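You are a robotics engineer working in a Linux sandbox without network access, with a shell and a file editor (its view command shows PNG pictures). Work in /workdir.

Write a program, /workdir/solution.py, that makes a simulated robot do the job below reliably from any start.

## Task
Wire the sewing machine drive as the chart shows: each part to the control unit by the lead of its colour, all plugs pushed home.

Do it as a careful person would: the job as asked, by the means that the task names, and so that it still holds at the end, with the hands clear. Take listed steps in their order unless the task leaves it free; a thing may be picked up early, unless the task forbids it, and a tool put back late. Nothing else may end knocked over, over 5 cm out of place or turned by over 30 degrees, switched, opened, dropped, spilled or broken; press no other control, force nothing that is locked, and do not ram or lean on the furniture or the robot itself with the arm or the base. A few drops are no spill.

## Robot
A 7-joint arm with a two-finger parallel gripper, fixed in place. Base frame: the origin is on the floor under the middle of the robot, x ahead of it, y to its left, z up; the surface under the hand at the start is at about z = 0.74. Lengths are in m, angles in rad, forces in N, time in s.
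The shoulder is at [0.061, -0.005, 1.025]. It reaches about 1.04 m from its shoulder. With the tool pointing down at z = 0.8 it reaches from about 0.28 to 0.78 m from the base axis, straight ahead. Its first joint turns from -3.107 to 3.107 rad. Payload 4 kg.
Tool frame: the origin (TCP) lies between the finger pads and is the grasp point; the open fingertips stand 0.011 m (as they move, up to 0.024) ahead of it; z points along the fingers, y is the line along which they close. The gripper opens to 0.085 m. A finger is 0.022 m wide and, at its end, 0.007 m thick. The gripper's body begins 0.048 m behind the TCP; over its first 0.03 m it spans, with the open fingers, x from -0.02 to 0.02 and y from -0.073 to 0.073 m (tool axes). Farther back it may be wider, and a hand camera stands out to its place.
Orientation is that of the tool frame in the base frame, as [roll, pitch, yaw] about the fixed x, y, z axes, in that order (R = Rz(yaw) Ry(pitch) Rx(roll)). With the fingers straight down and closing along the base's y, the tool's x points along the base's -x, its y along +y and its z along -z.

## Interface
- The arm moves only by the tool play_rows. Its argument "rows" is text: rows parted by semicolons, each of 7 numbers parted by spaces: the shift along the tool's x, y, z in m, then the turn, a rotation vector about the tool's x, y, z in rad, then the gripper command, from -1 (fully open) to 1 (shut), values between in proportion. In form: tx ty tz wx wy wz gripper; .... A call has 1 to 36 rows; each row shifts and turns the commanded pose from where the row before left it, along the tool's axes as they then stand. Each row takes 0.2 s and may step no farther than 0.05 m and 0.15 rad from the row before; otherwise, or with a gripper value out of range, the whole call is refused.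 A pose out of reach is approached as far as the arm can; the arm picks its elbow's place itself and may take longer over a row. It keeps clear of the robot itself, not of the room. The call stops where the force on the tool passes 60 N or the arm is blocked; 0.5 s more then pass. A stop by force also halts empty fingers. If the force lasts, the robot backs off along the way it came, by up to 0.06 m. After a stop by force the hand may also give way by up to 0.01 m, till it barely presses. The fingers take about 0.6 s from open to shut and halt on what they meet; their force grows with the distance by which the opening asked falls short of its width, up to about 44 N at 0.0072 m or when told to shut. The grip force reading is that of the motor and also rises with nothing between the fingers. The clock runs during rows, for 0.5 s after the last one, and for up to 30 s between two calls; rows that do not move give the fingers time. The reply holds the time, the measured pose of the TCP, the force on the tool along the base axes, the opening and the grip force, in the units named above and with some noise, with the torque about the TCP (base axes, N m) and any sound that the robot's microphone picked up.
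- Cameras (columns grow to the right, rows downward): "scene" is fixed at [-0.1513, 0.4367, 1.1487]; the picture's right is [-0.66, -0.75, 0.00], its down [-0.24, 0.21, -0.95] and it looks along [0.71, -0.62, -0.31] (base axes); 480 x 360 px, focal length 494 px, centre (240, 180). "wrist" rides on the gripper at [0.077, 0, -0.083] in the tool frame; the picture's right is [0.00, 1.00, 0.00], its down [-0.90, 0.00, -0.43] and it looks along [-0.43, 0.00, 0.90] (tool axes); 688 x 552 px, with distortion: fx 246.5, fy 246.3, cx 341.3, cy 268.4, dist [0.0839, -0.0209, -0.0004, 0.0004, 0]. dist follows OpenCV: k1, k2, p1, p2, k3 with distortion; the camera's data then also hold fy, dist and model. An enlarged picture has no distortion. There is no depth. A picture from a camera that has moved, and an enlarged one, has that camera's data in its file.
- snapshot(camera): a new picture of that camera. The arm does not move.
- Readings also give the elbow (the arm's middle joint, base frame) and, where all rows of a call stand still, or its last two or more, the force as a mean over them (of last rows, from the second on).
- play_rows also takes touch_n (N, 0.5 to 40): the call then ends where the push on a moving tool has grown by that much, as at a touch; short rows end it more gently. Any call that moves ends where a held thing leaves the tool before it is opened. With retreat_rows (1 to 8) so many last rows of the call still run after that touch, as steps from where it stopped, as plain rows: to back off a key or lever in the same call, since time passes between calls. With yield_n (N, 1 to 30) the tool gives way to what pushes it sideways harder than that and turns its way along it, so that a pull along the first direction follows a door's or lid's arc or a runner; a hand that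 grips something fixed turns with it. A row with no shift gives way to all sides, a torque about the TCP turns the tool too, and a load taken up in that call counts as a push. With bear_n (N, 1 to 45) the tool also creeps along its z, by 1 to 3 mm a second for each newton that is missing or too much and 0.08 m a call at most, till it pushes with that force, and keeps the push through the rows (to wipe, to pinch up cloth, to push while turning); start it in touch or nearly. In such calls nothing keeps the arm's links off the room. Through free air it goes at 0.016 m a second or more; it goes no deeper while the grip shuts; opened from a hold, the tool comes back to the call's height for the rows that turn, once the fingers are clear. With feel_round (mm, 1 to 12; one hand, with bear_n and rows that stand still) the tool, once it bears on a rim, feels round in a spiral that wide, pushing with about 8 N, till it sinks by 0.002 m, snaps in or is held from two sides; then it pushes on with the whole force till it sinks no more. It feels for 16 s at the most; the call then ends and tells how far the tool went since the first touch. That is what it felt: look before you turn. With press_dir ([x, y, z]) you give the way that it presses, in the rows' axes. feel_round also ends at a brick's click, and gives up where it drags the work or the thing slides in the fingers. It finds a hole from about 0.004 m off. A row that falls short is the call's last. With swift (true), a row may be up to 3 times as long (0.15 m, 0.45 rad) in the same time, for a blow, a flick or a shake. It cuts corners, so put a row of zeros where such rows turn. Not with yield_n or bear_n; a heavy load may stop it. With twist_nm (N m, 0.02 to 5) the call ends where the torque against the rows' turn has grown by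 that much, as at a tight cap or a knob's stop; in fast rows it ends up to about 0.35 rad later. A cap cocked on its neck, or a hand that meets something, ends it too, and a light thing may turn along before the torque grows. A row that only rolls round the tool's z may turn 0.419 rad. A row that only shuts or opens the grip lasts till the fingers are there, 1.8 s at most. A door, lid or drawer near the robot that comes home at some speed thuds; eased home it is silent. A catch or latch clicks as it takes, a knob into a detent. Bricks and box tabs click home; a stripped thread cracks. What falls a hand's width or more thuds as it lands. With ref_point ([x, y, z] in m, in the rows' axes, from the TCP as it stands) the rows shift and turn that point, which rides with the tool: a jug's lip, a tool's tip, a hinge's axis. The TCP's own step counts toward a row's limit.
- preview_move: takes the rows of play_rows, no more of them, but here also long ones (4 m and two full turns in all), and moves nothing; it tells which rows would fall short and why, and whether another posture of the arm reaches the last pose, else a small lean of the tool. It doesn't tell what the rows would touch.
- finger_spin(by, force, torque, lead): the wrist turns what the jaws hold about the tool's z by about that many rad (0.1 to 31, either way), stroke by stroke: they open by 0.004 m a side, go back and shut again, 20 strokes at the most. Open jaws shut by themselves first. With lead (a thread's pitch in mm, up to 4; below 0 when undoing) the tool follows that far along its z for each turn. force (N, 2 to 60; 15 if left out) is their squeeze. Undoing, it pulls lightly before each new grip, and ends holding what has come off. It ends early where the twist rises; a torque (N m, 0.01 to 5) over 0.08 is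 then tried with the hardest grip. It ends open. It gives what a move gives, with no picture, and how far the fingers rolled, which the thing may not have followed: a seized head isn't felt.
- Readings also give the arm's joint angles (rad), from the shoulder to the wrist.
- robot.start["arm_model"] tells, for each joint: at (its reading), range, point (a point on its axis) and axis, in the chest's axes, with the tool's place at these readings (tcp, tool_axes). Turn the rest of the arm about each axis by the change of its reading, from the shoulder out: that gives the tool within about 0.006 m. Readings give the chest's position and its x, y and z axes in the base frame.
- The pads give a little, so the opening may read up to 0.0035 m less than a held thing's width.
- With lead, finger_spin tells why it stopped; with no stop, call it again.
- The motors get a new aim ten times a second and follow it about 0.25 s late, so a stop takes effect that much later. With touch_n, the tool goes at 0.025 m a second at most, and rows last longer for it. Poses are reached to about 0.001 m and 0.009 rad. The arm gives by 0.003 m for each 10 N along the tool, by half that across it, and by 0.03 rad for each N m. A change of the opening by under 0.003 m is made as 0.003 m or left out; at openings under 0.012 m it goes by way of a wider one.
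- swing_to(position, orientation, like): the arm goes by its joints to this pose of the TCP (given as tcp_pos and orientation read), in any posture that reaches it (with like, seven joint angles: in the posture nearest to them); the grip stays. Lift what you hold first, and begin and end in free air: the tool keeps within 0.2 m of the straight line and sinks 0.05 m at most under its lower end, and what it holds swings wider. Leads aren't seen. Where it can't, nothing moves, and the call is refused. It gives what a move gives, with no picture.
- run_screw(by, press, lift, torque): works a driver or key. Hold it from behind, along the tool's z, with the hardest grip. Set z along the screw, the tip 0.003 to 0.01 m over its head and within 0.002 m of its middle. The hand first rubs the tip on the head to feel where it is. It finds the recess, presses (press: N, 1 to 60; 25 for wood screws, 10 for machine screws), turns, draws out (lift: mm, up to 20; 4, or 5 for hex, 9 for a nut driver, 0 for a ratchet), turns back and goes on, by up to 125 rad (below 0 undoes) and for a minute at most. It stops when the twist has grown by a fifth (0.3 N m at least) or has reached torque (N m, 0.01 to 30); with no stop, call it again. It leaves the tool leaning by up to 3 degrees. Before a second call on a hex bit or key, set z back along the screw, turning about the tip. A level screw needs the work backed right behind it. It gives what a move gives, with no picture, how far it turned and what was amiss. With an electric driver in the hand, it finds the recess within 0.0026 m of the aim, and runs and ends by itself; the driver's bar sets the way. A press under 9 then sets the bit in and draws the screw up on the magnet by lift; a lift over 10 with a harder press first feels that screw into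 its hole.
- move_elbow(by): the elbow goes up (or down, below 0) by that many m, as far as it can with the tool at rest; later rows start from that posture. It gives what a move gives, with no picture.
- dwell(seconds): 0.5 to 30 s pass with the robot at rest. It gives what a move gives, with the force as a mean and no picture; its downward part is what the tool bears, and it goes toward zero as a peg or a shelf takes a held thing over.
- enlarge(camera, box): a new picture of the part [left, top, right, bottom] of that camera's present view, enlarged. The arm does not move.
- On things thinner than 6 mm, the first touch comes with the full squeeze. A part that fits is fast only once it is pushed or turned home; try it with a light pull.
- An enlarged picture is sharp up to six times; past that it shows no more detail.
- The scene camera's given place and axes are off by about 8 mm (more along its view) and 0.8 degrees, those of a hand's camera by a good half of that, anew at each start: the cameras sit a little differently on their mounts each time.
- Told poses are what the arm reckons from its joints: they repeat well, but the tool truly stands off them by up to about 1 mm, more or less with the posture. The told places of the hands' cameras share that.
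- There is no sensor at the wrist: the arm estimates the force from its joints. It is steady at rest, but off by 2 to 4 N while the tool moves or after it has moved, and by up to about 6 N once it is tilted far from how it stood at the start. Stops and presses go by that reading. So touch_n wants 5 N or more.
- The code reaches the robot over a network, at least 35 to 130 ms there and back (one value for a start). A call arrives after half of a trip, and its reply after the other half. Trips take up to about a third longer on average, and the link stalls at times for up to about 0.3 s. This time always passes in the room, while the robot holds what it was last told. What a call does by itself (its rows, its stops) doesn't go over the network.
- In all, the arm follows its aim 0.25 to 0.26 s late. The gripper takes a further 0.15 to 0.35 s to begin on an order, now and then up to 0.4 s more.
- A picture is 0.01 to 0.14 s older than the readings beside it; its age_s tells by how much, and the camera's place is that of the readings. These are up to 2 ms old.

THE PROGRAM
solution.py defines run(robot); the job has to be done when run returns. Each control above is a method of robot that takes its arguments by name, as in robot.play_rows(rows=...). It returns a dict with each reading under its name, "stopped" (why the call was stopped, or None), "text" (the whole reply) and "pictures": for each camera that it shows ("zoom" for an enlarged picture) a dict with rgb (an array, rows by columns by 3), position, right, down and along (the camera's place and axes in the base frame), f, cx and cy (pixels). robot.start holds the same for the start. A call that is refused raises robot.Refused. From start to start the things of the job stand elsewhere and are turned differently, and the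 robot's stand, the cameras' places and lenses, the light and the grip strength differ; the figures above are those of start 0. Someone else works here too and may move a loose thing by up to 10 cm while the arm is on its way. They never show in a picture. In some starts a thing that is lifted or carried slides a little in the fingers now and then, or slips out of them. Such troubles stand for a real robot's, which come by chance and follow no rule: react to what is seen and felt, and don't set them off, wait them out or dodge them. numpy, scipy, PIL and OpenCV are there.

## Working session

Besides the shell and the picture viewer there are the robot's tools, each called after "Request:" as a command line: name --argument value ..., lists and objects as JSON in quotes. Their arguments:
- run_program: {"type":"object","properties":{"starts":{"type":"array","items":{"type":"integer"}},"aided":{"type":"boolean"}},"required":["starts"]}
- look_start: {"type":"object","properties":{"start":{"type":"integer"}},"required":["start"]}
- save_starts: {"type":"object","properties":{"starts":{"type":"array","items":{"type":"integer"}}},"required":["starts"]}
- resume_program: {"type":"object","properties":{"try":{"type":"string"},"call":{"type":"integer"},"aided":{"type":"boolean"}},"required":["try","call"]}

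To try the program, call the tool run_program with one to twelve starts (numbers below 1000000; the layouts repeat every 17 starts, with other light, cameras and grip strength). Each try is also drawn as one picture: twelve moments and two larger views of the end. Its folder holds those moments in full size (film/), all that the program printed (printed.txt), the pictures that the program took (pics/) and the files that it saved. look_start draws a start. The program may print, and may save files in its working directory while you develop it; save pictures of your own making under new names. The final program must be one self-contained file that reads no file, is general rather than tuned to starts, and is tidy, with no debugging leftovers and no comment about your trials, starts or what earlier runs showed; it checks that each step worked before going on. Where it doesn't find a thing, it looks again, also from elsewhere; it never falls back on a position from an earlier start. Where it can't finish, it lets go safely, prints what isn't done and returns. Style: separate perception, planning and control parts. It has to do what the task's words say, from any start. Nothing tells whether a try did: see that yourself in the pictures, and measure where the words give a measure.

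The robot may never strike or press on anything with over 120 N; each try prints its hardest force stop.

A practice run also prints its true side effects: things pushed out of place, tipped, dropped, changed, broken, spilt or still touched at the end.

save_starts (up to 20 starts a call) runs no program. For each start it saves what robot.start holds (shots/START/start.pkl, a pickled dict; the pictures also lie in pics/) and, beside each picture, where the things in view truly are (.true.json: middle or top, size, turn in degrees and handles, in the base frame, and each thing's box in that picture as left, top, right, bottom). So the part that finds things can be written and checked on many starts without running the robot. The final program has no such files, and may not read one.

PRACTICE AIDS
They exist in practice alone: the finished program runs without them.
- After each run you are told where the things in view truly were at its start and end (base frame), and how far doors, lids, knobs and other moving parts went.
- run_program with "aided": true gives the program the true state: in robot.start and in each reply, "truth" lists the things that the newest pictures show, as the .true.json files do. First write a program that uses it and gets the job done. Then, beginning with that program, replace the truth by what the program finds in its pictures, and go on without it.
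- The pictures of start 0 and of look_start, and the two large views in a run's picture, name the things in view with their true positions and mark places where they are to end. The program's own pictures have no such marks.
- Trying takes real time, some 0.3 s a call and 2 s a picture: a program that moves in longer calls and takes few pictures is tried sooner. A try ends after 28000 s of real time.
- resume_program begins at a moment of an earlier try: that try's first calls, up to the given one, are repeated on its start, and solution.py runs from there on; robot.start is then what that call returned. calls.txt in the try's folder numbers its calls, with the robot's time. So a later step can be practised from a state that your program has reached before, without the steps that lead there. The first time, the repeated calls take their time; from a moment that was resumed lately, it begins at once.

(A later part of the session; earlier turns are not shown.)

```bash
cd /workdir && cat src/e2_job.py
```

```text
class Wiring:
    """Fills the sockets one by one."""

    MOST_STEPS = 50

    def __init__(self, arm, eye, row, sockets):
        self.arm, self.eye, self.row, self.sockets = arm, eye, row, sockets
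        self.filled = {}
        self.home = {}
        self.tries = dict.fromkeys(COLOURS, 0)
        self.failed_grips = []
        self.doubted = set()
        self.table = None
        self.colour = None
        self.held = None

    @property
    def seated(self):
        return [seated_pose(socket) for socket in self.filled.values()]

    def anchor(self, colour):
        """The plug of this lead that is in its socket, if any."""
        return next((seated_pose(socket) for key, socket in self.filled.items() if key[0] == colour), None)

    def before(self, key, distance):
        """The tool pose that has the held plug so far before its place in the socket, and a little higher."""
        socket = self.sockets[key]
        tool = inserting_pose(key[0], socket, self.held).shifted(socket.R @ [-distance, 0, 0.015])
        return tool.shifted(out_of_reach(tool, 0.01))

    # ---- moves

    def travel(self, tool, height=0.11, rest=1, anchor=None, span=CABLE_SPAN, by_feel=False):
        """Goes up, across and down. A cable that is fast at the anchor isn't drawn taut."""
        start = self.arm.pose
        route = clear_route(start, [at_height(start, height), at_height(tool, height), tool], self.arm.width, self.row)
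        if anchor is not None:
            route = on_leash([start, *route], anchor, span)[1:]
        guard = {"touch_n": 14} if by_feel or anchor is not None else {}
        reason = self.arm.move(*route, rest=rest, **guard)
        if reason:
            raise Setback(reason)

    def release(self, opening):
        """Opens and draws the fingers out along themselves, wider once they are up, so that no cable comes along."""
        arm = self.arm
        arm.set_opening(opening)
        self.held = None
        arm.move(arm.pose.shifted(-0.015 * arm.pose.R[:, 2]), stride=0.008)
        arm.opening = 0.03
        arm.move(kept_clear(arm.pose.shifted(-0.05 * arm.pose.R[:, 2]), arm.opening, self.row, 0.002), stride=0.0125)

    # ---- looking

    def survey(self):
        sides = [-0.3, 0.0, 0.3]
        if self.row.to_local(self.arm.pose.p)[1] > 0:
            sides.reverse()
        views = []
        for side in sides:
            self.travel(survey_viewpoint(self.row, side), 0.2)
            views.append(self.eye.enlarge([150, 0, 538, 311]))
        self.table = Survey(views, self.row, self.filled)
        log("survey t=%.0f" % self.arm.reading["clock"], *[c[0] + str([(*(self.row.to_local(p.p)[:2] * 1000).round().astype(int).tolist(), round(np.degrees(wrap(p.heading - self.row.heading)))) for p in v]).replace(" ", "") for c, v in self.table.plugs.items() if v], self.arm.reading["joint angles"])
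        keep(self.table)

    def look_at(self, thing, lean, above_fingers, half):
        for tool in close_viewpoints(thing, lean, above_fingers, self.arm.width, self.row):
            if self.arm.reaches(at_height(tool, 0.11), tool):
                self.travel(tool, rest=2)
                return self.eye.look_at(box_corners(thing, half))
        raise Setback("no place to look from")

    def look_at_plug(self, colour, plug):
        """The plug's full pose and a view of it from straight above."""
        above = self.look_at(plug, 0, 0.44, [0.05, 0.04, 0.005])
        found = plug_near(above, colour, plug, self.seated)
        if found is None:
            raise Setback("the plug is no longer where it was")
        plug = fit_plug([above], colour, found, [0.01, 0.01, 0.0005, 0.05, 0.05, 0.3])[0]
        plug = level_pose(plug.p, plug.heading)
        aslant = self.look_at(plug, LEAN, 0.05, [0.045, 0.035, 0.005])
        return measure_plug([above, aslant], colour, plug, self.seated), above

    def gap_at(self, key):
        plug = seated_pose(self.sockets[key])
        tool = viewpoint(plug.p, tool_axes(plug.heading, 0.15), 0.19, 0.05)
        self.travel(kept_clear(tool, self.arm.width, self.row, 0.008), 0.1, rest=2)
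        return measure_gap(self.eye.look_at(box_corners(plug, [0.035, 0.025, 0.01])), key[0], self.sockets[key])

    def look_in_hand(self, key, roll):
        """Brings what is known of the held plug up to date, from two looks on the last stretch to the socket."""
        looks = []
        for distance in (0.12, 0.06):
            self.travel(self.before(key, distance), 0, rest=2, by_feel=True)
            view = self.eye.look_at(box_corners(self.arm.pose @ self.held, [0.031, 0.012, 0.008]))
            looks.append((view, self.arm.pose))
        held = measure_held_plug(looks, key[0], self.held, roll)
        if held is None:
            raise Setback("the plug isn't in the fingers as it should be")
        self.held = held

    # ---- handling

    def choose(self, grasps, most_cost):
        """The best grip that the arm can reach, or None. One like a grip that has failed counts for less."""
        for cost, grasp in ranked(grasps, self.failed_grips)[:40]:
            if cost < most_cost and self.arm.reaches(at_height(grasp.tool, 0.09), grasp.tool):
                return grasp
        return None

    def grip(self, grasp, fits):
        """Comes down by feel and shuts the fingers, whose opening then has to fit."""
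        arm = self.arm
        self.failed_grips.append(grasp.tool)
        arm.opening = grasp.opening
        self.travel(grasp.tool.shifted(-0.025 * grasp.tool.R[:, 2]), 0.09)
        arm.arrive(grasp.tool.shifted(-0.02 * grasp.tool.R[:, 2]))
        unloaded = arm.force
        if arm.move(grasp.tool, stride=0.005, rest=1, touch_n=8):
            arm.move(arm.pose.shifted(UP * (0.001 + 0.0003 * max(0, arm.force[2] - unloaded[2]))), rest=1)
        log("   grasp cost %.0f direct %s open %.0f" % (grasp.cost, grasp.fit_to_insert, grasp.opening * 1000), "tilt", np.degrees(heading_and_tilt(grasp.tool)[1]).round(), "down", (arm.force - unloaded).round(), ((arm.pose.p - grasp.tool.p) * 1000).round(1))
        if arm.pose.p[2] > grasp.tool.p[2] + 0.0065:
            raise Setback("something is in the fingers' way")
        arm.set_opening(0.0)
        log("   width %.1f" % (arm.width * 1000))
        if not fits(arm.width):
            raise Setback(f"the fingers closed to {arm.width * 1000:.1f} mm")
        self.failed_grips.pop()

    def slide_out(self, view, plug):
        """Frees the gripped plug from a cable that lies across it."""
        slide = way_out(view, plug)
        if slide:
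            log("   slide", slide)
            tool = self.arm.pose.shifted(slide * direction(plug.heading) + 0.004 * UP)
            self.arm.move(kept_clear(tool, self.arm.width, self.row, 0.002), stride=0.005, touch_n=8)

    def put_down(self, colour, height=0.09, span=CABLE_SPAN, least_move=0.04, roll=0.0):
        """Lays what the hand holds in a free place, tipped by the roll. If the cable snags, it is laid down there."""
        arm, anchor = self.arm, self.anchor(colour)
        place = free_place(self.table, arm.pose @ self.held, anchor, span - 0.05, least_move)
        opening = arm.width + 0.008
        tool = kept_clear(off_table(place.rolled(roll) @ self.held.inverse(), opening), opening, self.row, 0.008)
        log("   put down at", (self.row.to_local(place.p) * 1000).round(), round(np.degrees(wrap(place.heading - self.row.heading))))
        try:
            self.travel(tool.shifted(UP * 0.025), height, anchor=anchor, span=span, by_feel=True)
        except Setback:
            below = Pose(np.append(arm.pose.p[:2], tool.p[2]), arm.pose.R)
            tool = kept_clear(off_table(below, opening), opening, self.row, 0.008)
        arm.move(tool, stride=0.005, touch_n=6)
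        self.release(opening)

    def pull_out(self, colour, hold, height, span, move):
        """Draws a plug that can't be gripped into the open by its cable."""
        view = self.look_at(hold, 0, 0.44, [0.055, 0.055, 0.005])
        grasp = self.choose(cable_grasps(view, colour, hold, self.row, self.seated), 250)
        if grasp is None:
            self.failed_grips.append(hold)
            raise Setback("no way to grip the cable")
        self.grip(grasp, lambda width: 0.001 < width < 0.007)
        self.held = self.arm.pose.inverse() @ grasp.thing
        self.put_down(colour, height, span, move)

    def carry(self, key):
        """Takes the plug to its socket, high enough for the cable to pass over the other leads.

        If the cable runs under a wired lead, or snags, it is instead drawn along low.
        """
        colour = key[0]
        anchor, tool = self.anchor(colour), self.before(key, 0.12)
        if not any(self.anchor(other) for other in self.table.over[colour]):
            try:
                return self.travel(tool, 0.2 if anchor is None else 0.3, anchor=anchor)
            except Setback:
                self.arm.move(at_height(self.arm.pose.shifted(-0.06 * UP), 0.06))
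        log("   low carry")
        return self.travel(tool, 0.12, anchor=anchor, by_feel=True)

    def insert(self, key):
        """Puts the plug into its socket, feeling round if it meets the rim, and pushes it in."""
        arm, socket, tip = self.arm, self.sockets[key], TIP_LENGTH[key[0]]
        goal, way = inserting_pose(key[0], socket, self.held), socket.R[:, 0]

        def entered():
            return (arm.pose.p - goal.p) @ way > 0.003 - tip

        def report(name):
            log("     " + name, ((arm.pose.p - goal.p) @ socket.R * 1000).round(1), ((arm.force - unloaded) @ socket.R).round(), "SNAP" * (arm.snaps - snaps))

        self.travel(goal.shifted(-(tip + 0.015) * way), 0, by_feel=True)
        reason = arm.arrive(goal.shifted(-(tip + 0.003) * way))
        if reason:
            raise Setback(reason)
        unloaded, snaps = arm.force, arm.snaps
        arm.move(goal.shifted(-0.002 * way), stride=0.002, rest=2, touch_n=8)
        report("touch")
        if not entered():
            arm.feel_in(way)
            report("feel")
        if not entered():
            self.doubted.add(key)
            arm.move(arm.pose.shifted(-0.035 * way), stride=0.01)
            raise Setback("the plug didn't find its socket")
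        self.filled[key] = socket
        arm.push(way, unloaded, 37, (goal.p - arm.pose.p) @ way + 0.005)
        report("pushed")
        self.release(arm.width + 0.011)

    def push_from_behind(self, key, tool, gap):
        """Shuts the fingers on the cone, so that they bear on the back of the plug, and pushes. Returns the force."""
        arm, force = self.arm, 0.0
        arm.opening = 0.02
        self.travel(tool.shifted(-0.025 * tool.R[:, 2]), 0.1)
        if not arm.arrive(tool):
            unloaded, snaps = arm.force, arm.snaps
            arm.set_opening(0.0)
            if 0.005 < arm.width < 0.011:
                force = arm.push(self.sockets[key].R[:, 0], unloaded, 48, gap + 0.008)
            log("     behind", arm.width, ((arm.pose.p - tool.p) @ self.sockets[key].R * 1000).round(1), ((arm.force - unloaded) @ self.sockets[key].R).round(), "SNAP" * (arm.snaps - snaps))
        self.release(0.02)
        return force

    # ---- the job

    def secure(self, key):
        """Looks whether the plug is home. If not, pushes with the hand leaning, where the wrist is stronger.

        A plug that droops seems to stand out a little, so more is allowed once it has borne the full force.
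        """
        allowed = max(HOME_GAP, self.home.pop(key, 0) + 0.0004)
        gap = self.gap_at(key)
        for lean, roll in PUSHING_TILTS:
            if gap is None or gap < allowed:
                break
            tool = pushing_pose(self.sockets[key], gap, lean, roll)
            if not out_of_reach(tool).any() and self.arm.reaches(at_height(tool, 0.1), tool):
                allowed = 2 * HOME_GAP if self.push_from_behind(key, tool, gap) > 44 else allowed + 0.0002
                gap = self.gap_at(key)
        log("   RESULT", key, gap and round(gap * 1000, 1))
        if gap is None:
            del self.filled[key]
            raise Setback("the plug isn't in its socket")
        if gap < allowed:
            self.home[key] = gap

    def fetch(self, colour, plug):
        """Moves the lead by its cable: behind a plug that can't be gripped, or near its hidden end."""
        extra = 0.025 * (self.tries[colour] % 4)
        if plug is not None:
            hold, behind = cable_hold(self.table, colour, plug.p, 0.06 + extra, self.failed_grips)
            height = behind + 0.06 if behind < 0.14 else 0.06
            self.pull_out(colour, level_pose(hold.p, hold.heading + np.pi), height, CABLE_SPAN - behind, min(behind, 0.14))
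        else:
            anchor = self.anchor(colour)
            start = self.row.p if anchor is None else anchor.to_parent([-0.03, 0, 0])
            hold, length = cable_hold(self.table, colour, start, -0.04 - extra, self.failed_grips)
            move = np.clip(CABLE_LENGTH + 0.03 - length, 0.08, 0.22)
            self.pull_out(colour, hold, 0.05 + move, min(CABLE_SPAN, length), move)

    def fill(self, key, rough):
        """Fills the socket, or at least brings its plug to where it can be taken."""
        arm, colour = self.arm, key[0]
        plug, view = self.look_at_plug(colour, rough) if rough else (None, None)
        grasp = plug and self.choose(plug_grasps(view, colour, plug, self.row, self.seated), 220)
        if grasp is None:
            self.fetch(colour, rough)
        elif grasp.fit_to_insert:
            self.grip(grasp, lambda width: roll_in_fingers(colour, grasp.askew, width) is not None)
            self.held = squared(arm.pose.inverse() @ plug)
            roll = roll_in_fingers(colour, grasp.askew, arm.width)
            self.slide_out(view, plug)
            if roll and colour in FLAT_TIPPED:
                self.put_down(colour, roll=-roll)
                return
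            self.carry(key)
            self.look_in_hand(key, roll)
            self.insert(key)
            self.tries[colour] = 0
            self.secure(key)
        else:
            self.grip(grasp, lambda width: 0.003 < width < max(BODY_WIDTH[colour], width_across(colour, grasp.askew)) + 0.0015)
            self.held = arm.pose.inverse() @ level_pose(plug.p, plug.heading)
            self.slide_out(view, plug)
            self.put_down(colour, roll=righting_roll(colour, plug, self.row))

    def let_go(self, colour):
        """Puts down whatever the hand still holds and lifts it clear."""
        if self.held is not None and self.arm.width > 0.003:
            self.put_down(colour, least_move=0)
        else:
            self.release(min(self.arm.width + 0.01, 0.03))

    def step(self):
        """Looks at the table and takes the next plug."""
        self.sockets |= measure_sockets(self.arm, self.eye, self.row, {key: self.sockets[key] for key in self.doubted})
        self.doubted.clear()
        self.survey()
        if self.arm.cramped:
            log("   POSTURE")
            self.arm.take_posture(azimuth(self.row.p))
        self.colour = next_lead(self.table, self.sockets, self.filled, self.tries)
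        empty = [key for key in self.sockets if key[0] == self.colour and key not in self.filled]
        key, plug = next_plug(self.table, self.sockets, empty, self.tries[self.colour])
        log("STEP", key)
        self.tries[self.colour] += 1
        self.fill(key, plug)

    def run(self):
        """Works until a last look at all the plugs finds them home, or the steps are used up."""
        inspections = 0
        for _ in range(self.MOST_STEPS):
            try:
                if len(self.filled) < len(self.sockets):
                    self.step()
                    continue
                for key in sorted(self.filled, key=lambda key: self.row.to_local(self.sockets[key].p)[1]):
                    self.secure(key)
                inspections += 1
                if len(self.home) == len(self.sockets) or inspections == 3:
                    break
            except (Setback, ValueError, IndexError, self.arm.robot.Refused) as setback:
                log("   SETBACK", setback, "" if isinstance(setback, Setback) else traceback.format_exc())
                self.let_go(self.colour)
                if "out of reach" in str(setback):
                    self.arm.take_posture(azimuth(self.row.p))
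        with suppress(Setback):
            self.travel(survey_viewpoint(self.row, 0.0), 0.2)


def run(robot):
    arm = Arm(robot)
    eye = Eye(arm)
    home = {}
    try:
        arm.take_posture(0.2)
        row, sockets = find_sockets(arm, eye)
        pickle.dump((eye.mount,(row.p,row.R),{k:(v.p,v.R) for k,v in sockets.items()}),open('row.pkl','wb'))
        log("mount", eye.mount, len(sockets), "sockets")
        wiring = Wiring(arm, eye, row, sockets)
        home = wiring.home
        arm.set_opening(0.03)
        wiring.run()
        wiring.survey()
    except (Setback, robot.Refused) as trouble:
        print(f"Stopped: {trouble}")
    missing = [f"{colour} at the {end}" for colour in COLOURS for end in ("unit", "part") if (colour, end) not in home]
    print("Not home: " + ", ".join(missing) if missing else "All ten plugs are home.")
```

```bash
cd /workdir && cat src/b1_view.py src/b3_plugs.py
```

```text
# --------------------------------------------------------------------------------------------
# Perception: pictures and colours
# --------------------------------------------------------------------------------------------

HUES = {"red": (-3, 17, 0.36), "yellow": (54, 17, 0.36), "green": (130, 42, 0.22), "blue": (215, 32, 0.22)}


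class View:
    """An undistorted picture and the pose of its camera, corrected by the camera's mount error."""

    def __init__(self, picture, mount):
        self.rgb = np.asarray(picture["rgb"], np.float32)
        self.focal = picture["f"]
        self.centre = np.array([picture["cx"], picture["cy"]])
        axes = np.array([picture["right"], picture["down"], picture["along"]]).T
        self.told = Pose(np.array(picture["position"]), Rotation.from_matrix(axes).as_matrix())
        self.camera = self.told.nudged(mount)

    def project(self, points):
        local = self.camera.to_local(points)
        return local[..., :2] / np.maximum(local[..., 2:], 1e-3) * self.focal + self.centre

    def on_plane(self, pixels, origin, normal):
        flat = (np.asarray(pixels) - self.centre) / self.focal
        rays = np.concatenate([flat, np.ones_like(flat[..., :1])], -1) @ self.camera.R.T
        return self.camera.p + rays * ((origin - self.camera.p) @ normal / (rays @ normal))[..., None]

    def shows(self, points):
        pixels = self.project(points)
        return np.all((pixels > 2) & (pixels < np.array(self.rgb.shape[1::-1]) - 3), axis=-1)

    def sample(self, points, layer=None):
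        return read_pixels(self.rgb if layer is None else layer, self.project(points))

    @cached_property
    def bare(self):
        """Where the picture shows the brown table top."""
        hue, saturation, value = hsv(self.rgb)
        brown = (hue > 14) & (hue < 40) & (saturation > 0.12) & (value > 20)
        return (brown & (saturation > 0.55 * np.median(np.append(saturation[brown], 0.3)))).astype(np.float32)

    @cached_property
    def leads(self):
        """For each colour, where the picture shows it. White is told from the table close by."""
        scale = self.focal / max(self.camera.p[2] - TABLE_Z, 0.1)

        def smooth(layer):
            small = cv2.GaussianBlur(cv2.resize(layer, None, fx=1 / 8, fy=1 / 8, interpolation=cv2.INTER_AREA),
                                     (0, 0), 0.015 * scale / 8)
            return cv2.resize(small + 0.02 * small.mean(), layer.shape[::-1]) + 1e-6

        saturation, blue = hsv(self.rgb)[1], self.rgb[..., 2]
        table_saturation, table_blue = (smooth(layer * self.bare) / smooth(self.bare) for layer in (saturation, blue))
        brighter = (blue - table_blue) / np.clip(255 - table_blue, 10, table_blue + 10)
        glare = ramp(np.sort(self.rgb, 2)[..., 1], 235, 248)
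        square = np.ones((int(0.008 * scale) * 2 + 1,) * 2, np.uint8)
        layers = {colour: colour_match(self.rgb, colour) for colour in HUES}
        for colour, layer in layers.items():
            layers[colour] = np.maximum(layer, glare * cv2.morphologyEx(layer, cv2.MORPH_CLOSE, square))
        layers["white"] = (ramp(1 - saturation / table_saturation, 0.2, 0.4) * ramp(brighter, 0.3, 0.55)
                           * (1 - np.max(list(layers.values()), 0)))
        return layers


def read_pixels(layer, places):
    rows = places.reshape(-1, places.shape[-2], 2).astype(np.float32)
    parts = [cv2.remap(layer, rows[first:first + 30000], None, cv2.INTER_LINEAR, borderMode=cv2.BORDER_REPLICATE)
             for first in range(0, len(rows), 30000)]
    return np.concatenate(parts).reshape(places.shape[:-1] + layer.shape[2:])


def disc(size):
    return cv2.getStructuringElement(cv2.MORPH_ELLIPSE, (size, size))


def hsv(rgb):
    return np.moveaxis(cv2.cvtColor(rgb + np.float32(3), cv2.COLOR_RGB2HSV), -1, 0)


def colour_match(rgb, colour):
    """How well each pixel has the colour, from 0 to 1. Any pale shade passes for white."""
    hue, saturation, value = hsv(rgb)
    if colour == "white":
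        return ramp(-saturation, -0.36, -0.26)
    middle, reach, least = HUES[colour]
    off = np.abs((hue - middle + 180) % 360 - 180)
    return ramp(reach - off, -3, 3) * ramp(saturation, least - 0.05, least + 0.05) * ramp(value, 20, 35)


# --------------------------------------------------------------------------------------------
# Perception: the plugs
#
# A plug's pose lies in the middle of its body, with x towards the tip and y along its width.
# --------------------------------------------------------------------------------------------

def plug_likeness(view, colour, centres, headings):
    """For each centre and heading, how much the picture looks like a plug that lies there."""
    own = view.leads[colour]
    maybe = np.maximum(own, 0.5 * np.max([view.leads[other] for other in COLOURS if other != colour], 0))
    end, side = BODY_LENGTH / 2, BODY_WIDTH[colour] / 2
    axes = Rotation.from_rotvec(headings[:, None] * UP).as_matrix()

    def look(layer, places, height=0.0):
        offsets = np.einsum("hij,pj->hpi", axes, [[x, y, height] for x, y in places])
        return view.sample(centres[:, None, None] + offsets, layer)

    def beyond(places):
        return np.minimum(look(own, places, BODY_HEIGHT / 2), look(own, places, -BODY_HEIGHT / 2)).mean(-1)

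    body = look(maybe, [(x, y * (side - 0.0015)) for x in np.linspace(-0.012, 0.012, 5) for y in (-1, 0, 1)])
    tail = look(maybe, [(-end - back, 0) for back in (0.004, 0.009, 0.015)])
    flanks = beyond([(x, y * (side + 0.002)) for x in (-0.01, 0, 0.01) for y in (-1, 1)])
    front = beyond([(end + 0.002, -0.005), (end + 0.002, 0.005), (end + 0.016, 0)])
    shoulders = beyond([(-end - 0.004, y * 0.0065) for y in (-1, 1)])
    return body.mean(-1) + 0.4 * tail.mean(-1) - 0.5 * flanks - 0.5 * front - 0.3 * shoulders


def spot_plugs(view, colour, grid, most=3):
    """Likeness and rough pose of the plugs on a level grid of points 1 mm apart, best first."""
    thick = cv2.blur(view.sample(grid, view.leads[colour]) * view.shows(grid), (11, 11))[::2, ::2]
    order = np.argsort(-thick, axis=None)[:min(1500, (thick > 0.5).sum())]
    if not len(order):
        return []
    centres = grid[::2, ::2].reshape(-1, 3)[order]
    headings = np.radians(np.arange(0, 360, 7.5))
    likeness = plug_likeness(view, colour, centres, headings)
    plugs = []
    while len(plugs) < most and likeness.max() > 0.85:
        place, way = np.unravel_index(likeness.argmax(), likeness.shape)
        plug = level_pose(centres[place], headings[way])
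        plugs.append((likeness.max(), plug))
        along, across, _ = np.abs(plug.to_local(centres)).T
        likeness[(along < 0.024) & (across < 0.0105)] = 0
    return plugs


def level_grid(frame, xs, ys, height=BODY_HEIGHT / 2):
    """Points 1 mm apart in the ranges of a level frame, at this height above the table."""
    x, y = np.meshgrid(np.arange(*xs, 0.001), np.arange(*ys, 0.001), indexing="ij")
    return frame.to_parent(np.stack([x, y, np.full_like(x, TABLE_Z + height - frame.p[2])], -1))


@cache
def plug_surface(colour):
    """Points on the rounded body and on the cone behind it."""
    quarter = np.linspace(0, np.pi / 2, 4)
    corner = np.array([[np.cos(a) * np.cos(b), np.sin(a) * np.cos(b), np.sin(b)] for a in quarter for b in quarter])
    half = np.array([BODY_LENGTH, BODY_WIDTH[colour], BODY_HEIGHT]) / 2
    body = ((half - CORNER_RADIUS + CORNER_RADIUS * corner) * CORNERS[:, None]).reshape(-1, 3)
    cone = [[-half[0] - back, radius * np.cos(a), radius * np.sin(a)]
            for back, radius in zip((0, CONE_LENGTH), CONE_RADII) for a in np.radians(np.arange(0, 360, 15))]
    return body, np.array(cone)


def outline(view, colour, plug):
    """Points of the plug, in its own frame, on its outline in this view, and the outward normals there."""
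    parts = plug_surface(colour)
    pixels = [view.project(plug.to_parent(part)).astype(np.float32) for part in parts]
    hulls = [cv2.convexHull(part, returnPoints=False)[:, 0] for part in pixels]
    points, normals = [], []
    for this, other in ((0, 1), (1, 0)):
        ring = np.append(hulls[this], hulls[this][0])
        sides = np.diff(pixels[this][ring], axis=0)
        lengths = np.linalg.norm(sides, axis=1) + 1e-6
        marks = np.append(0, np.cumsum(lengths))
        for mark in np.linspace(0, marks[-1], (80, 30)[this], endpoint=False):
            i = np.searchsorted(marks, mark, "right") - 1
            share = (mark - marks[i]) / lengths[i]
            pixel = pixels[this][ring[i]] + share * sides[i]
            if cv2.pointPolygonTest(pixels[other][hulls[other]], pixel.tolist(), True) < -2:
                points.append((1 - share) * parts[this][ring[i]] + share * parts[this][ring[i + 1]])
                normals.append(sides[i, ::-1] * [1, -1] / lengths[i])
    return np.array(points), np.array(normals)


def match_outline(view, colour, plug, reach):
    """Looks across the outline for the place where the plug's colour ends."""
    points, normals = outline(view, colour, plug)
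    pixels = view.project(plug.to_parent(points))
    scale = view.focal / view.camera.to_local(plug.p)[2]
    step = max(0.35, 0.00006 * scale)
    offsets = np.arange(-reach * scale / step - 8, reach * scale / step + 9) * step
    lines = pixels[:, None] + offsets[None, :, None] * normals[:, None]
    shifts = [normals[:, None, ::-1] * [1, -1] * 3 * step * k for k in (-1, 0, 1)]
    rgb, match = (np.mean([read_pixels(layer, lines + shift) for shift in shifts], 0)
                  for layer in (view.rgb, view.leads[colour]))
    change = np.linalg.norm(gaussian_filter1d(rgb, 2, axis=1, order=1), axis=2)
    strength = change[:, 8:-8] * np.clip(match[:, 2:-14] - match[:, 14:-2], 0, 1)
    window = strength.argmax(1)[:, None] + np.arange(3, 14)
    weights = np.take_along_axis(change, window, 1)
    weights = np.clip(weights - 0.5 * weights.max(1, keepdims=True), 1e-9, None)
    edges = pixels + normals * ((weights * offsets[window]).sum(1) / weights.sum(1))[:, None]
    found = (strength.max(1) > 0.8) & view.shows(plug.to_parent(points))
    return points[found], normals[found] / scale, edges[found], len(points)


def fit_plug(views, colour, guess, slack, reaches=(0.003, 0.0015, 0.0008, 0.0004)):
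    """The pose whose outline fits the views, and the least share of the outline that a view bears out.

    slack tells how far the pose is likely to be from the guess, along and about the guess's axes:
    as six numbers, or as rows of six if the plug can only move in some ways. The camera's places
    may disagree a little between the views.
    """
    ways = np.diag(slack) if np.ndim(slack) == 1 else np.array(slack)

    def poses(x):
        plug = guess.nudged(x[:len(ways)] @ ways)
        return [plug] + [plug.shifted(0.0004 * shift) for shift in x[len(ways):].reshape(-1, 3)]

    def gaps(x):
        return [((view.project(plug.to_parent(points)) - edges) * normals).sum(1)
                for view, plug, (points, normals, edges, _) in zip(views, poses(x), matches)]

    def errors(x, scale):
        misfit = np.concatenate(gaps(x)) / scale
        return np.append(np.sign(misfit) * np.sqrt(np.log1p(misfit ** 2)), x)

    change = np.zeros(len(ways) + 3 * len(views) - 3)
    for reach in reaches:
        matches = [match_outline(view, colour, plug, reach) for view, plug in zip(views, poses(change))]
        change = least_squares(errors, change, x_scale="jac", max_nfev=15, args=(0.2 * reach,)).x
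    support = min(np.sum(np.abs(gap) < 0.00035) / match[3] for gap, match in zip(gaps(change), matches))
    return poses(change)[0], support


def is_seated(view, plug, seated):
    """Whether this rough find is really one of the plugs in the sockets, seen against the table."""
    for other in seated:
        along, across, _ = other.to_local(view.on_plane(view.project(plug.p), other.p, UP))
        if -0.028 < along < 0.04 and abs(across) < (0.018 if along > 0.01 else 0.008):
            return True
    return False


def plug_near(view, colour, guess, seated, radius=0.035):
    """The rough pose of the loose plug that this view shows nearest to the guess, or None."""
    grid = level_grid(level_pose(guess.p, guess.heading), (-radius, radius), (-radius, radius), guess.p[2] - TABLE_Z)
    found = [(likeness, plug) for likeness, plug in spot_plugs(view, colour, grid)
             if likeness > 1.0 and not is_seated(view, plug, seated)]

    def doubt(item):
        likeness, plug = item
        return np.linalg.norm(plug.p - guess.p) + 0.01 * abs(wrap(plug.heading - guess.heading)) - 0.06 * likeness

    return min(found, key=doubt)[1] if found else None


def crossing_point(views, points):
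    """The point nearest to the lines of sight through these points."""
    sights = [(point - view.camera.p) / np.linalg.norm(point - view.camera.p) for view, point in zip(views, points)]
    across = [np.eye(3) - np.outer(sight, sight) for sight in sights]
    return np.linalg.solve(sum(across), sum(matrix @ point for matrix, point in zip(across, points)))


def measure_plug(views, colour, guess, seated):
    """The full pose of a lying plug from two close views, or None if they don't agree on it."""
    starts = [guess.p]
    other = plug_near(views[1], colour, guess, seated)
    if other is not None:
        starts.append(crossing_point(views, [guess.p, other.p]))
    fits = []
    for roll in np.radians([0, 90, 45, -45] if colour in FLAT_TIPPED else [0, 45]):
        if all(support < 0.85 for _, support in fits):
            fits += [fit_plug(views, colour, Pose(start, guess.R).rolled(roll), [0.01, 0.01, 0.004, 0.2, 0.15, 0.2])
                     for start in starts]
    plug, support = max(fits, key=lambda fit: fit[1])
    log("   measure", colour, np.array([fit[1] for fit in fits]).round(2), plug.p, np.degrees(Rotation.from_matrix(plug.R).as_euler("xyz")).round(1))
    return plug if support > 0.35 else None


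def held_edges(view, colour, plug, roll):
    """The edges that show between the fingers: for each, points in the plug's frame and normals in the picture."""
    rolling = turn([roll, 0, 0])
    points, normals = outline(view, colour, plug.rolled(roll))
    points = points @ rolling.T
    on_cone = points[:, 0] < -BODY_LENGTH / 2 - 0.001
    left = points[:, 1] > 0
    front, back = normals[:, 1] > 0.5, (normals[:, 1] < -0.5) & ~on_cone
    flanks = on_cone & (np.abs(normals[:, 1]) < 0.5)
    edges = [(points[part], normals[part]) for kind in (front, back, flanks) for part in (kind & left, kind & ~left)]
    angles = np.radians(np.linspace(35, 145, 10))
    arc = np.stack([np.zeros(10), np.cos(angles), np.sin(angles)], 1)
    ridge = np.linspace([0.0006, 0.004, BODY_HEIGHT / 2 - 0.0006], [0.0006, -0.004, BODY_HEIGHT / 2 - 0.0006], 10)
    for line in (arc * CONE_RADII[0], arc * CONE_RADII[1] - [CONE_LENGTH + 0.0007, 0, 0], ridge @ rolling.T):
        line = line - [BODY_LENGTH / 2, 0, 0]
        along = np.gradient(view.project(plug.to_parent(line)), axis=0)
        edges.append((line, along[:, ::-1] * [1, -1] / np.linalg.norm(along, axis=1, keepdims=True)))
    return [(points, normals) for points, normals in edges if len(points)]


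def edge_slopes(view):
    """The slopes of brightness and hue to the right and downward, scaled so that any clear edge reaches 1."""
    shades = np.log(view.rgb + 10) @ np.float32([[0.33, 0.33, 0.33], [2, 0, -2], [-1, 2, -1]]).T
    slopes = np.array([gaussian_filter(shades, (2.5, 2.5, 0), order=order) for order in ((0, 1, 0), (1, 0, 0))])
    steepness = np.sqrt((slopes ** 2).sum((0, 3)))
    return slopes / (cv2.dilate(steepness, disc(9)) + 1.5 * np.median(steepness))[..., None]


def measure_held_plug(looks, colour, expected, roll):
    """The pose of the plug in the tool's frame, or None if it is gone or has shifted too far.

    Each look is a view and the tool's pose in it; edges of the background don't recur in the next.
    The pads leave the plug free only to slide and pitch, and its distance from the camera doesn't show.
    """
    sight = expected.to_local(CAMERA_PLACE)
    x, _, z = sight / np.linalg.norm(sight)
    slides, sides, pitches = (grid.ravel() for grid in np.meshgrid(
        np.arange(-60, 61) * 0.00012, np.arange(-2, 3) * 0.00025, np.radians(np.arange(-30, 31))))
    shifts = np.stack([z * slides, sides, -x * slides], 1)
    turns = Rotation.from_rotvec(pitches[:, None] * [0, 1, 0]).as_matrix()
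    scores = []
    for view, tool in looks:
        guess, slopes = tool @ expected, edge_slopes(view)
        for points, normals in held_edges(view, colour, guess, roll):
            pixels = view.project(guess.to_parent(np.einsum("nij,pj->npi", turns, points) + shifts[:, None]))
            across = sum(read_pixels(slope, pixels) * part[:, None] for slope, part in zip(slopes, normals.T))
            scores.append(np.linalg.norm(across.mean(1), axis=1))
    score = np.mean(scores, 0) - 10 * np.abs(slides) - 0.15 * np.abs(pitches)
    best = score.argmax()
    log("   held %.2f" % score[best], "slide %.1f side %.1f pitch %.0f" % (slides[best] * 1000, sides[best] * 1000, np.degrees(pitches[best])), "roll %.0f" % np.degrees(roll), "|", *expected.p.round(5), *Rotation.from_matrix(expected.R).as_rotvec().round(4))
    steady = abs(slides[best]) < 0.004 and abs(pitches[best]) < 0.2
    measure_held_plug.last = expected @ Pose(shifts[best], turns[best]), score[best], slides[best], pitches[best]
    return expected @ Pose(shifts[best], turns[best]) if steady and score[best] > 0.3 else None


def measure_gap(view, colour, socket):
    """How far the plug in this socket stands out from home, or None if there is none."""
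    home = seated_pose(realigned(view, socket))
    rolls, play = ([0], 0.02) if colour in FLAT_TIPPED else (np.radians([0, -30, 30]), 0.15)
    slack = [0.01, 0.0004, 0.0002, play, 0.01, 0.03]
    fits = [fit_plug([view], colour, home.rolled(roll).shifted(-out * home.R[:, 0]), slack)
            for out in (0, 0.005, 0.01) for roll in rolls]
    plug, support = max(fits, key=lambda fit: fit[1])
    log("   gap 0 %.2f" % support, (home.to_local(plug.p) * 1000).round(1), "roll %.0f" % np.degrees(plug.roll))
    return -home.to_local(plug.p)[0] if support > 0.3 else None


def cable_spots(view, colour, around):
    """Poses along the straight stretches of this cable near a place, headed about like that place."""
    grid = level_grid(around, (-0.035, 0.035), (-0.035, 0.035), CABLE_WIDTH / 2)[::2, ::2].reshape(-1, 3)
    centres = grid[view.sample(grid, view.leads[colour]) * view.shows(grid) > 0.5]
    headings = around.heading + np.radians(np.arange(-90, 90, 7.5))
    axes = Rotation.from_rotvec(headings[:, None] * UP).as_matrix()

    def along(side):
        offsets = np.einsum("hij,pj->hpi", axes, [[x, side, 0] for x in np.linspace(-0.009, 0.009, 7)])
        return view.sample(centres[:, None, None] + offsets, view.leads[colour]).mean(-1)

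    spots = []
    if len(centres):
        likeness = (along(-0.001) + along(0.001) - along(-0.0045) - along(0.0045)) / 2
        while likeness.max() > 0.7:
            place, way = np.unravel_index(likeness.argmax(), likeness.shape)
            spots.append(level_pose(centres[place], headings[way]))
            likeness[np.linalg.norm(centres - centres[place], axis=1) < 0.006] = 0
    return spots


class Survey:
    """A map of the table in front of the devices, with the loose plugs on it."""

    DEPTHS, SIDES = (-0.40, 0.0), (-0.65, 0.65)

    def __init__(self, views, row, filled):
        self.row = row
        self.grid = level_grid(row, self.DEPTHS, self.SIDES, 0.003)
        distances = [np.where(view.shows(self.grid), np.linalg.norm(self.grid - view.camera.p, axis=2), np.inf)
                     for view in views]
        nearest, seen = np.argmin(distances, 0), np.isfinite(np.min(distances, 0))

        def stitch(layers):
            return seen & (np.choose(nearest, [v.sample(self.grid, layer) for v, layer in zip(views, layers)]) > 0.5)

        self.bare = stitch([view.bare for view in views])
        self.leads = {colour: stitch([view.leads[colour] for view in views]) for colour in COLOURS}
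        self.edge = self.DEPTHS[0] + 0.001 * np.argmax(self.bare.sum(1) > 0.5 * np.maximum(seen.sum(1), 200))
        self.on_table = row.to_local(self.grid)[..., 0] > self.edge + 0.008
        self.plugs = {colour: self._plugs(views, colour, filled) for colour in COLOURS}
        self.pieces = {colour: self._pieces(colour) for colour in COLOURS}
        self.over = {colour: self._lying_over(colour) for colour in COLOURS}

    def _plugs(self, views, colour, filled):
        seated = [seated_pose(socket) for (name, _), socket in filled.items() if name == colour]
        grid = level_grid(self.row, (self.edge + (0.004 if colour == "white" else -0.02), 0.0), self.SIDES)
        found = []
        for view in views if len(seated) < 2 else []:
            for likeness, rough in spot_plugs(view, colour, grid, 4):
                if likeness < 1.05 or is_seated(view, rough, seated):
                    continue
                if view.shows(rough.to_parent(CORNERS * [0.025, 0.01, 0.007])).all():
                    plug, support = fit_plug([view], colour, rough, [0.01, 0.01, 0.0003, 0.03, 0.03, 0.3])
                    found.append((likeness + support, plug))
        plugs = []
        for rating, plug in sorted(found, key=lambda item: -item[0]):
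            if rating > 1.45 and all(np.linalg.norm(plug.p - other.p) > 0.012 for other in plugs):
                plugs.append(level_pose(plug.p, plug.heading))
        return plugs[:2 - len(seated)]

    def _pieces(self, colour):
        """The stretches of a lead that show on the table, without fringes and specks."""
        solid = cv2.morphologyEx((self.leads[colour] & self.on_table).astype(np.uint8), cv2.MORPH_OPEN, disc(3))
        count, parts, stats, _ = cv2.connectedComponentsWithStats(solid)
        return [parts == part for part in range(1, count) if np.hypot(*stats[part, 2:4]) > 28]

    def _lying_over(self, colour):
        """The colours of the leads that cross on top of this one, and so cut it in two."""
        between = sum(cv2.dilate(piece.astype(np.uint8), disc(17)) for piece in self.pieces[colour]) > 1
        return {other for other in COLOURS
                if other != colour and sum((between & piece).sum() for piece in self.pieces[other]) > 6}

    def cable(self, colour, start):
        """Places on the table that this lead covers, headed away from the start, and how far along it they lie."""
        covered = sum(self.pieces[colour], np.zeros_like(self.bare))
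        points = np.vstack([start, self.grid[::3, ::3][covered[::3, ::3]][:2000]])
        spans = np.linalg.norm(points[:, None, :2] - points[None, :, :2], axis=2)
        links = np.maximum(minimum_spanning_tree(spans).toarray(), spans * (spans < 0.012))
        lengths, previous = dijkstra(links, directed=False, indices=0, return_predecessors=True)
        previous = np.maximum(previous, 0)
        ways = points - points[previous[previous]]
        return [(level_pose(point, np.arctan2(way[1], way[0])), length)
                for point, way, length in zip(points[1:], ways[1:], lengths[1:]) if length < 1]
```

```bash
cd /workdir && cat src/d_arm.py src/e1_sockets.py; cat dev/hook.py; cat build.sh; cat dev/brief.py; ls runs | tail -30
```

```text
# --------------------------------------------------------------------------------------------
# Control: the arm and its camera
# --------------------------------------------------------------------------------------------

class Arm:
    """Moves the tool to poses in the base frame. Rows are reckoned from the measured pose."""

    def __init__(self, robot):
        self.robot = robot
        self.reading = robot.start
        self.opening = FULL_OPENING
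        self.snaps = 0

    @property
    def pose(self):
        axes = Rotation.from_euler("xyz", self.reading["orientation"]).as_matrix()
        return Pose(np.array(self.reading["tcp_pos"], float), axes)

    @property
    def force(self):
        return np.array(self.reading.get("mean force", self.reading["ft_force"]), float)

    @property
    def width(self):
        return self.reading["grip_width"]

    def _rows(self, poses):
        rows, last = [], self.pose
        jaws = 1 - 2 * self.opening / FULL_OPENING
        for pose in poses:
            row = [*last.to_local(pose.p), *turn_between(last.R, pose.R), jaws]
            rows.append(" ".join(f"{value:.6f}" for value in row))
            last = pose
        return "; ".join(rows)

    def _path(self, waypoints, stride):
        poses = [self.pose]
        for waypoint in waypoints:
            poses += steps_between(poses[-1], waypoint, stride)
        return poses[1:]

    def reaches(self, *waypoints):
        poses = self._path(waypoints, 0.045)
        keep = np.unique(np.linspace(0, len(poses) - 1, 12).round().astype(int))
        return "would fall short" not in self.robot.preview_move(rows=self._rows([poses[i] for i in keep]))

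    def move(self, *waypoints, stride=0.04, rest=0, **options):
        """Goes through the waypoints. Returns why it stopped early, or None."""
        poses = self._path(waypoints, stride)
        poses += poses[-1:] * rest
        for first in range(0, len(poses), 36):
            part = poses[first:first + 36]
            self.reading = self.robot.play_rows(rows=self._rows(part), **options)
            self.snaps += "snap" in self.reading["text"].partition("heard:")[2].split("\n")[0]
            reason = self.reading["stopped"] or ("out of reach" in self.reading["text"] and "out of reach")
            if reason:
                log("     stop:", reason[:70], ";", "" if "as was asked" in reason and "touch_n" in options and options["touch_n"] < 9 else (self.reading["joint angles"], self.reading["tcp_pos"], self.reading["orientation"], self.reading["ft_force"], self.width))
                return reason
        return None

    def arrive(self, tool):
        """A short, gentle move that is repeated until the tool stands just there."""
        for _ in range(3):
            reason = self.move(tool, stride=0.01, rest=1, touch_n=12)
            if reason or np.linalg.norm(self.pose.p - tool.p) < 0.0005:
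                break
        return reason

    def feel_in(self, way):
        """Bears on what lies this way and feels round for a hole."""
        self.move(self.pose, rest=2, bear_n=12, press_dir=(way @ self.pose.R).tolist(), feel_round=4)

    def push(self, way, unloaded, most_force, most_travel):
        """Pushes step by step up to the force, or until the wrist gives way, and eases off. Returns the last force.

        Each step also takes back what the load has bent the tool off its line. Once a snap is
        heard, a little more force than it took is enough.
        """
        start, snaps, asked, forces, travels = self.pose, self.snaps, np.zeros(6), [0, 0], [0, 0]
        while forces[-1] < most_force and travels[-1] < most_travel and len(forces) < 24:
            stride = 0.004 if forces[-1] < 30 else 0.0028
            aim = start.p + (travels[-1] + stride) * way + 0.2 * stride * ramp(forces[-1], 10, 20) * UP
            step = np.append(aim - self.pose.p, 0.8 * self.pose.R @ turn_between(self.pose.R, start.R))
            asked += step
            if self.move(Pose(self.pose.p + step[:3], turn(step[3:]) @ self.pose.R), rest=2):
                return forces[-1]
            if self.snaps > snaps:
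                most_force, snaps = min(most_force, max(forces) + 14), np.inf
            forces.append(-(self.force - unloaded) @ way)
            travels.append((self.pose.p - start.p) @ way)
            if forces[-1] > 15 and forces[-1] - forces[-3] < 2.5 and travels[-1] - travels[-3] < 0.0012:
                break
        log("       push", *["%.1f:%.0f" % (t * 1000, f) for t, f in zip(travels[2:], forces[2:])], "/", ((self.pose.p - start.p) * 1000).round(1)[2], self.reading["joint angles"])
        self.move(Pose(self.pose.p + travels[-1] * way - asked[:3], turn(-asked[3:]) @ self.pose.R), stride=0.01, rest=1)
        return forces[-1]

    def set_opening(self, opening):
        self.opening = opening
        self.reading = self.robot.play_rows(rows=self._rows([self.pose]))

    def _swing(self, joints):
        start = self.robot.start
        model = start["arm_model"]
        pose = Pose(np.array(model["tcp"]), np.array(model["tool_axes"]).T)
        for point, axis, at, angle in reversed(list(zip(model["point"], model["axis"], model["at"], joints))):
            rotation = turn(np.array(axis) * (angle - at))
            pose = Pose(point + rotation @ (pose.p - point), rotation @ pose.R)
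        pose = Pose(np.array(start["chest position"]), np.array(start["chest axes"]).T) @ pose
        self.reading = self.robot.swing_to(
            position=pose.p.tolist(), orientation=Rotation.from_matrix(pose.R).as_euler("xyz").tolist(),
            like=[float(angle) for angle in joints])

    @property
    def cramped(self):
        """Whether the wrist has turned over or the elbow has wandered, so that reach is lost."""
        joints = self.reading["joint angles"]
        return joints[5] > 0 or joints[2] < -1.35

    def take_posture(self, bearing):
        """Takes the posture whose last joint is mid-range while the tool heads away from the robot.

        The wrist is turned over while it is straight, high above the table.
        """
        self.move(Pose(np.append(self.pose.p[:2], max(self.pose.p[2], 1.05)), self.pose.R),
                  Pose(np.append(SHOULDER, 1.09) + 0.36 * direction(bearing), self.pose.R))
        joints = self.reading["joint angles"]
        posture = [-bearing - 0.48, 0.27, -1.14, 1.57, -2.9, -1.46, -0.26]
        if joints[5] > 0:
            self._swing([*joints[:5], 0.1, joints[6]])
            self._swing([*posture[:5], -0.1, posture[6]])
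        self._swing(posture)


class Eye:
    """Takes enlarged pictures with the hand's camera."""

    def __init__(self, arm):
        self.arm = arm
        self.mount = np.zeros(6)

    def enlarge(self, box):
        reply = self.arm.robot.enlarge(camera="wrist", box=[int(round(edge)) for edge in box])
        return View(reply["pictures"]["zoom"], self.mount)

    def look_at(self, points):
        """A picture that is just large enough to show the points."""
        lens = self.arm.robot.start["pictures"]["wrist"]
        local = (self.arm.pose @ Pose(CAMERA_PLACE, CAMERA_AXES).nudged(self.mount)).to_local(points)
        flat = local[:, :2] / np.maximum(local[:, 2:], 0.02)
        radius = np.minimum((flat ** 2).sum(1, keepdims=True), 2.5)
        pixels = flat * (1 + 0.0839 * radius - 0.0209 * radius ** 2) * lens["f"] + [lens["cx"], lens["cy"]]
        size = np.array(lens["rgb"].shape[1::-1])
        low, high = np.clip(pixels.min(0), 0, size), np.clip(pixels.max(0), 0, size)
        half = size / 2 * np.clip(np.max((high - low) / size), 1 / 6, 1)
        middle = np.clip((low + high) / 2, half, size - half)
        return self.enlarge([*(middle - half), *(middle + half)])


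# --------------------------------------------------------------------------------------------
# The job
# --------------------------------------------------------------------------------------------

def box_corners(pose, half):
    return pose.to_parent(CORNERS * half)


def find_row(arm, eye):
    """Calibrates the camera on the control unit. Returns the row's frame and the unit's sockets."""
    for bearing in (0.2, -0.4, 0.8, -1.0, 1.4, 0.0, 0.5):
        arm.move(Pose(np.append(arm.pose.p[:2], 1.06), arm.pose.R),
                 Pose(np.append(SHOULDER, 1.06) + 0.38 * direction(bearing), tool_axes(bearing, 0.42)), rest=1)
        face = find_control_unit([eye.enlarge([0, 40, 400, 360]), eye.enlarge([288, 40, 688, 360])])
        if face is None:
            continue
        views = []
        for heading, lean, roll, distance in CALIBRATION_VIEWS:
            axes = tool_axes(face.heading + np.radians(heading), np.radians(lean), np.radians(roll))
            tool = viewpoint(face.p, axes, distance, 0.05)
            if arm.reaches(tool) and not arm.move(tool, rest=2):
                views.append(eye.look_at(box_corners(face, [0, 0.125, 0.035])))
        result = calibrate(views, face)
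        if result:
            eye.mount, sockets = result
            middle = np.mean([socket.p for socket in sockets.values()], 0)
            return level_pose([*middle[:2], TABLE_Z], sockets["red"].heading), sockets
    raise Setback("the control unit wasn't found")


def find_parts(arm, eye, row):
    """The rough poses of the parts' sockets, left and right of the control unit."""
    parts = {}
    for distance, sides in ((0.3, (0.26, -0.27)), (0.24, (-0.4, -0.2, 0.2, 0.4, 0.55, -0.55))):
        for side in sides:
            face = Pose(row.to_parent([0, side, SOCKET_HEIGHT]), row.R)
            tool = viewpoint(face.p, tool_axes(row.heading, np.radians(20)), distance, 0.1)
            if len(parts) == len(COLOURS) or not arm.reaches(tool) or arm.move(tool, rest=1):
                continue
            for colour, label in scan_face(eye.look_at(box_corners(face, [0, 0.19, 0.03])), face, 0.17):
                if abs(row.to_local(label.p)[1]) > 0.12:
                    parts.setdefault(colour, label)
    return parts


def measure_sockets(arm, eye, row, rough):
    """Looks at each socket from close by, one after another along the row."""
    exact = {}
    for key, socket in sorted(rough.items(), key=lambda item: row.to_local(item[1].p)[1]):
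        for shift in ([0, 0, 0], [-0.02, 0, 0.03], [-0.04, 0, 0.01]):
            arm.move(socket_viewpoint(socket).shifted(row.R @ shift), rest=3)
            found = measure_socket(eye.look_at(box_corners(socket, [0, 0.03, 0.028])), socket, key[0])
            if found is not None:
                exact[key] = found
                break
    return exact


def find_sockets(arm, eye):
    """The row's frame and the sockets of all leads that have both, by colour and end."""
    row, unit = find_row(arm, eye)
    sockets = {}
    for _ in range(3):
        ends = {"unit": unit, "part": find_parts(arm, eye, row)}
        rough = {(colour, end): socket for end in ends for colour, socket in ends[end].items()}
        sockets |= measure_sockets(arm, eye, row, {key: rough[key] for key in rough if key not in sockets})
        if len(sockets) == 2 * len(COLOURS):
            break
    return row, {key: sockets[key] for key in sockets if all((key[0], end) in sockets for end in ends)}


import builtins, pickle, time, traceback
_log = open("log.txt", "w", buffering=1)
def log(*a):
    np.set_printoptions(suppress=True, linewidth=220, precision=4)
    builtins.print(*a, file=_log)
_n = [0, 0]
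def keep(s):
    im = np.where(s.bare[..., None], np.uint8([60, 80, 100]), np.uint8([0, 0, 0]))
    for c, k in dict(white=(255, 255, 255), green=(0, 200, 0), blue=(255, 120, 40), yellow=(0, 230, 230), red=(40, 40, 255)).items():
        im[s.leads[c]] = k
    for ps in s.plugs.values():
        for p in ps:
            q = [((s.row.to_local(p.to_parent([x, 0, 0]))[:2] - [s.DEPTHS[0], s.SIDES[0]]) * 1000)[::-1].astype(int).tolist() for x in (-0.01, 0.035)]
            cv2.arrowedLine(im, q[0], q[1], (255, 0, 255), 2)
    cv2.imwrite("map%02d.png" % _n[0], im[::-1, ::-1]); log("   map", _n[0]); _n[0] += 1
_enlarge = Eye.enlarge
_joints = open("joints.txt", "w", buffering=1)
def _enl(self, box):
    builtins.print(_n[1], *self.arm.reading["joint angles"], file=_joints)
    log("      [pic %d]" % _n[1]); _n[1] += 1
    return _enlarge(self, box)
Eye.enlarge = _enl
#!/bin/bash
# build.sh [extra files appended for practice]
cd /workdir; cat src/[a-z]*.py "$@" > solution.py; python -m py_compile solution.py
import sys,re
# one line for each step; plain successes are cut short
for run in sys.argv[1:]:
    print('==',run); steps=[]; cur=None; pic=0; mp=-1
    for l in open(f'/workdir/runs/{run}/log.txt'):
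        l=re.sub(r' +',' ',l.strip())
        m=re.match(r'\[pic (\d+)',l)
        if m: pic=int(m.group(1)); continue
        m=re.match(r'map (\d+)',l)
        if m: mp=int(m.group(1)); continue
        if l.startswith('STEP'):
            k=re.findall(r"'(\w+)'",l); cur=['m%d p%d %s-%s'%(mp,pic+1,k[0],k[1][0])]; steps.append(cur); continue
        if cur is None or l.startswith(('survey','order')): continue
        if l.startswith('measure'):
            s=max(map(float,re.search(r'\[(.*?)\]',l).group(1).split()))
            if s<0.5: cur.append('meas%.2f'%s)
        elif l.startswith('grasp'):
            m=re.match(r'grasp cost (\d+) direct (\w)',l); cur.append(('g' if m.group(2)=='T' else 'IND')+m.group(1))
        elif l.startswith('held'):
            m=re.match(r'held ([\d.]+).*slide (\S+) side \S+ pitch (\S+)',l)
            if float(m.group(1))<0.4 or abs(float(m.group(2)))>2.7 or abs(float(m.group(3)))>6: cur.append('[p%d]held%s,%s,%s'%(pic,*m.groups()))
        elif l.startswith('push '): cur.append('F%s'%max([int(x.split(':')[1]) for x in l.split('/')[0].split()[1:]] or [0]))
        elif l.startswith('pushed'): cur[-1]+='s'*('SNAP' in l)
        elif l.startswith('behind'): cur.append('B%.1f%s'%(float(l.split()[1])*1000,'s'*('SNAP' in l)))
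        elif l.startswith(('touch','width')): pass
        elif l.startswith('feel'): cur.append('feel')
        elif l.startswith('gap'):
            m=re.match(r'gap 0 ([\d.]+) \[ ?(\S+)',l); cur.append('%.1f'%-float(m.group(2))+('?' if float(m.group(1))<0.45 else ''))
        elif l.startswith('RESULT'): cur.append('|')
        elif l.startswith('stop:'):
            if 'changed by as' not in l or '[' in l: cur.append('STOP(%s)'%re.sub(r'stopped in row \d+: |;.*','',l[6:]).replace('the force on the tool ','')[:30])
        elif l.startswith('SETBACK'): cur.append('[p%d]!%s'%(pic,re.sub(r'stopped in row \d+: |;.*','',l[8:]).replace('the force on the tool ','')[:28]))
        elif l.startswith('put down'): cur.append('put')
        elif l.startswith('low carry'): cur.append('low')
        else: cur.append(l[:60])
    for s in steps: print(' '.join(s))
016_start8
017_start0
017_start13
018_start13
019_start0
019_start13
019_start4
020_start0
020_start13
020_start4
021_start4
022_start4
023_start1
023_start10
023_start2
023_start3
023_start4
023_start7
024_start12
024_start14
024_start15
024_start5
024_start6
024_start9
025_start11
025_start12
025_start16
025_start5
025_start8
025_start9
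```

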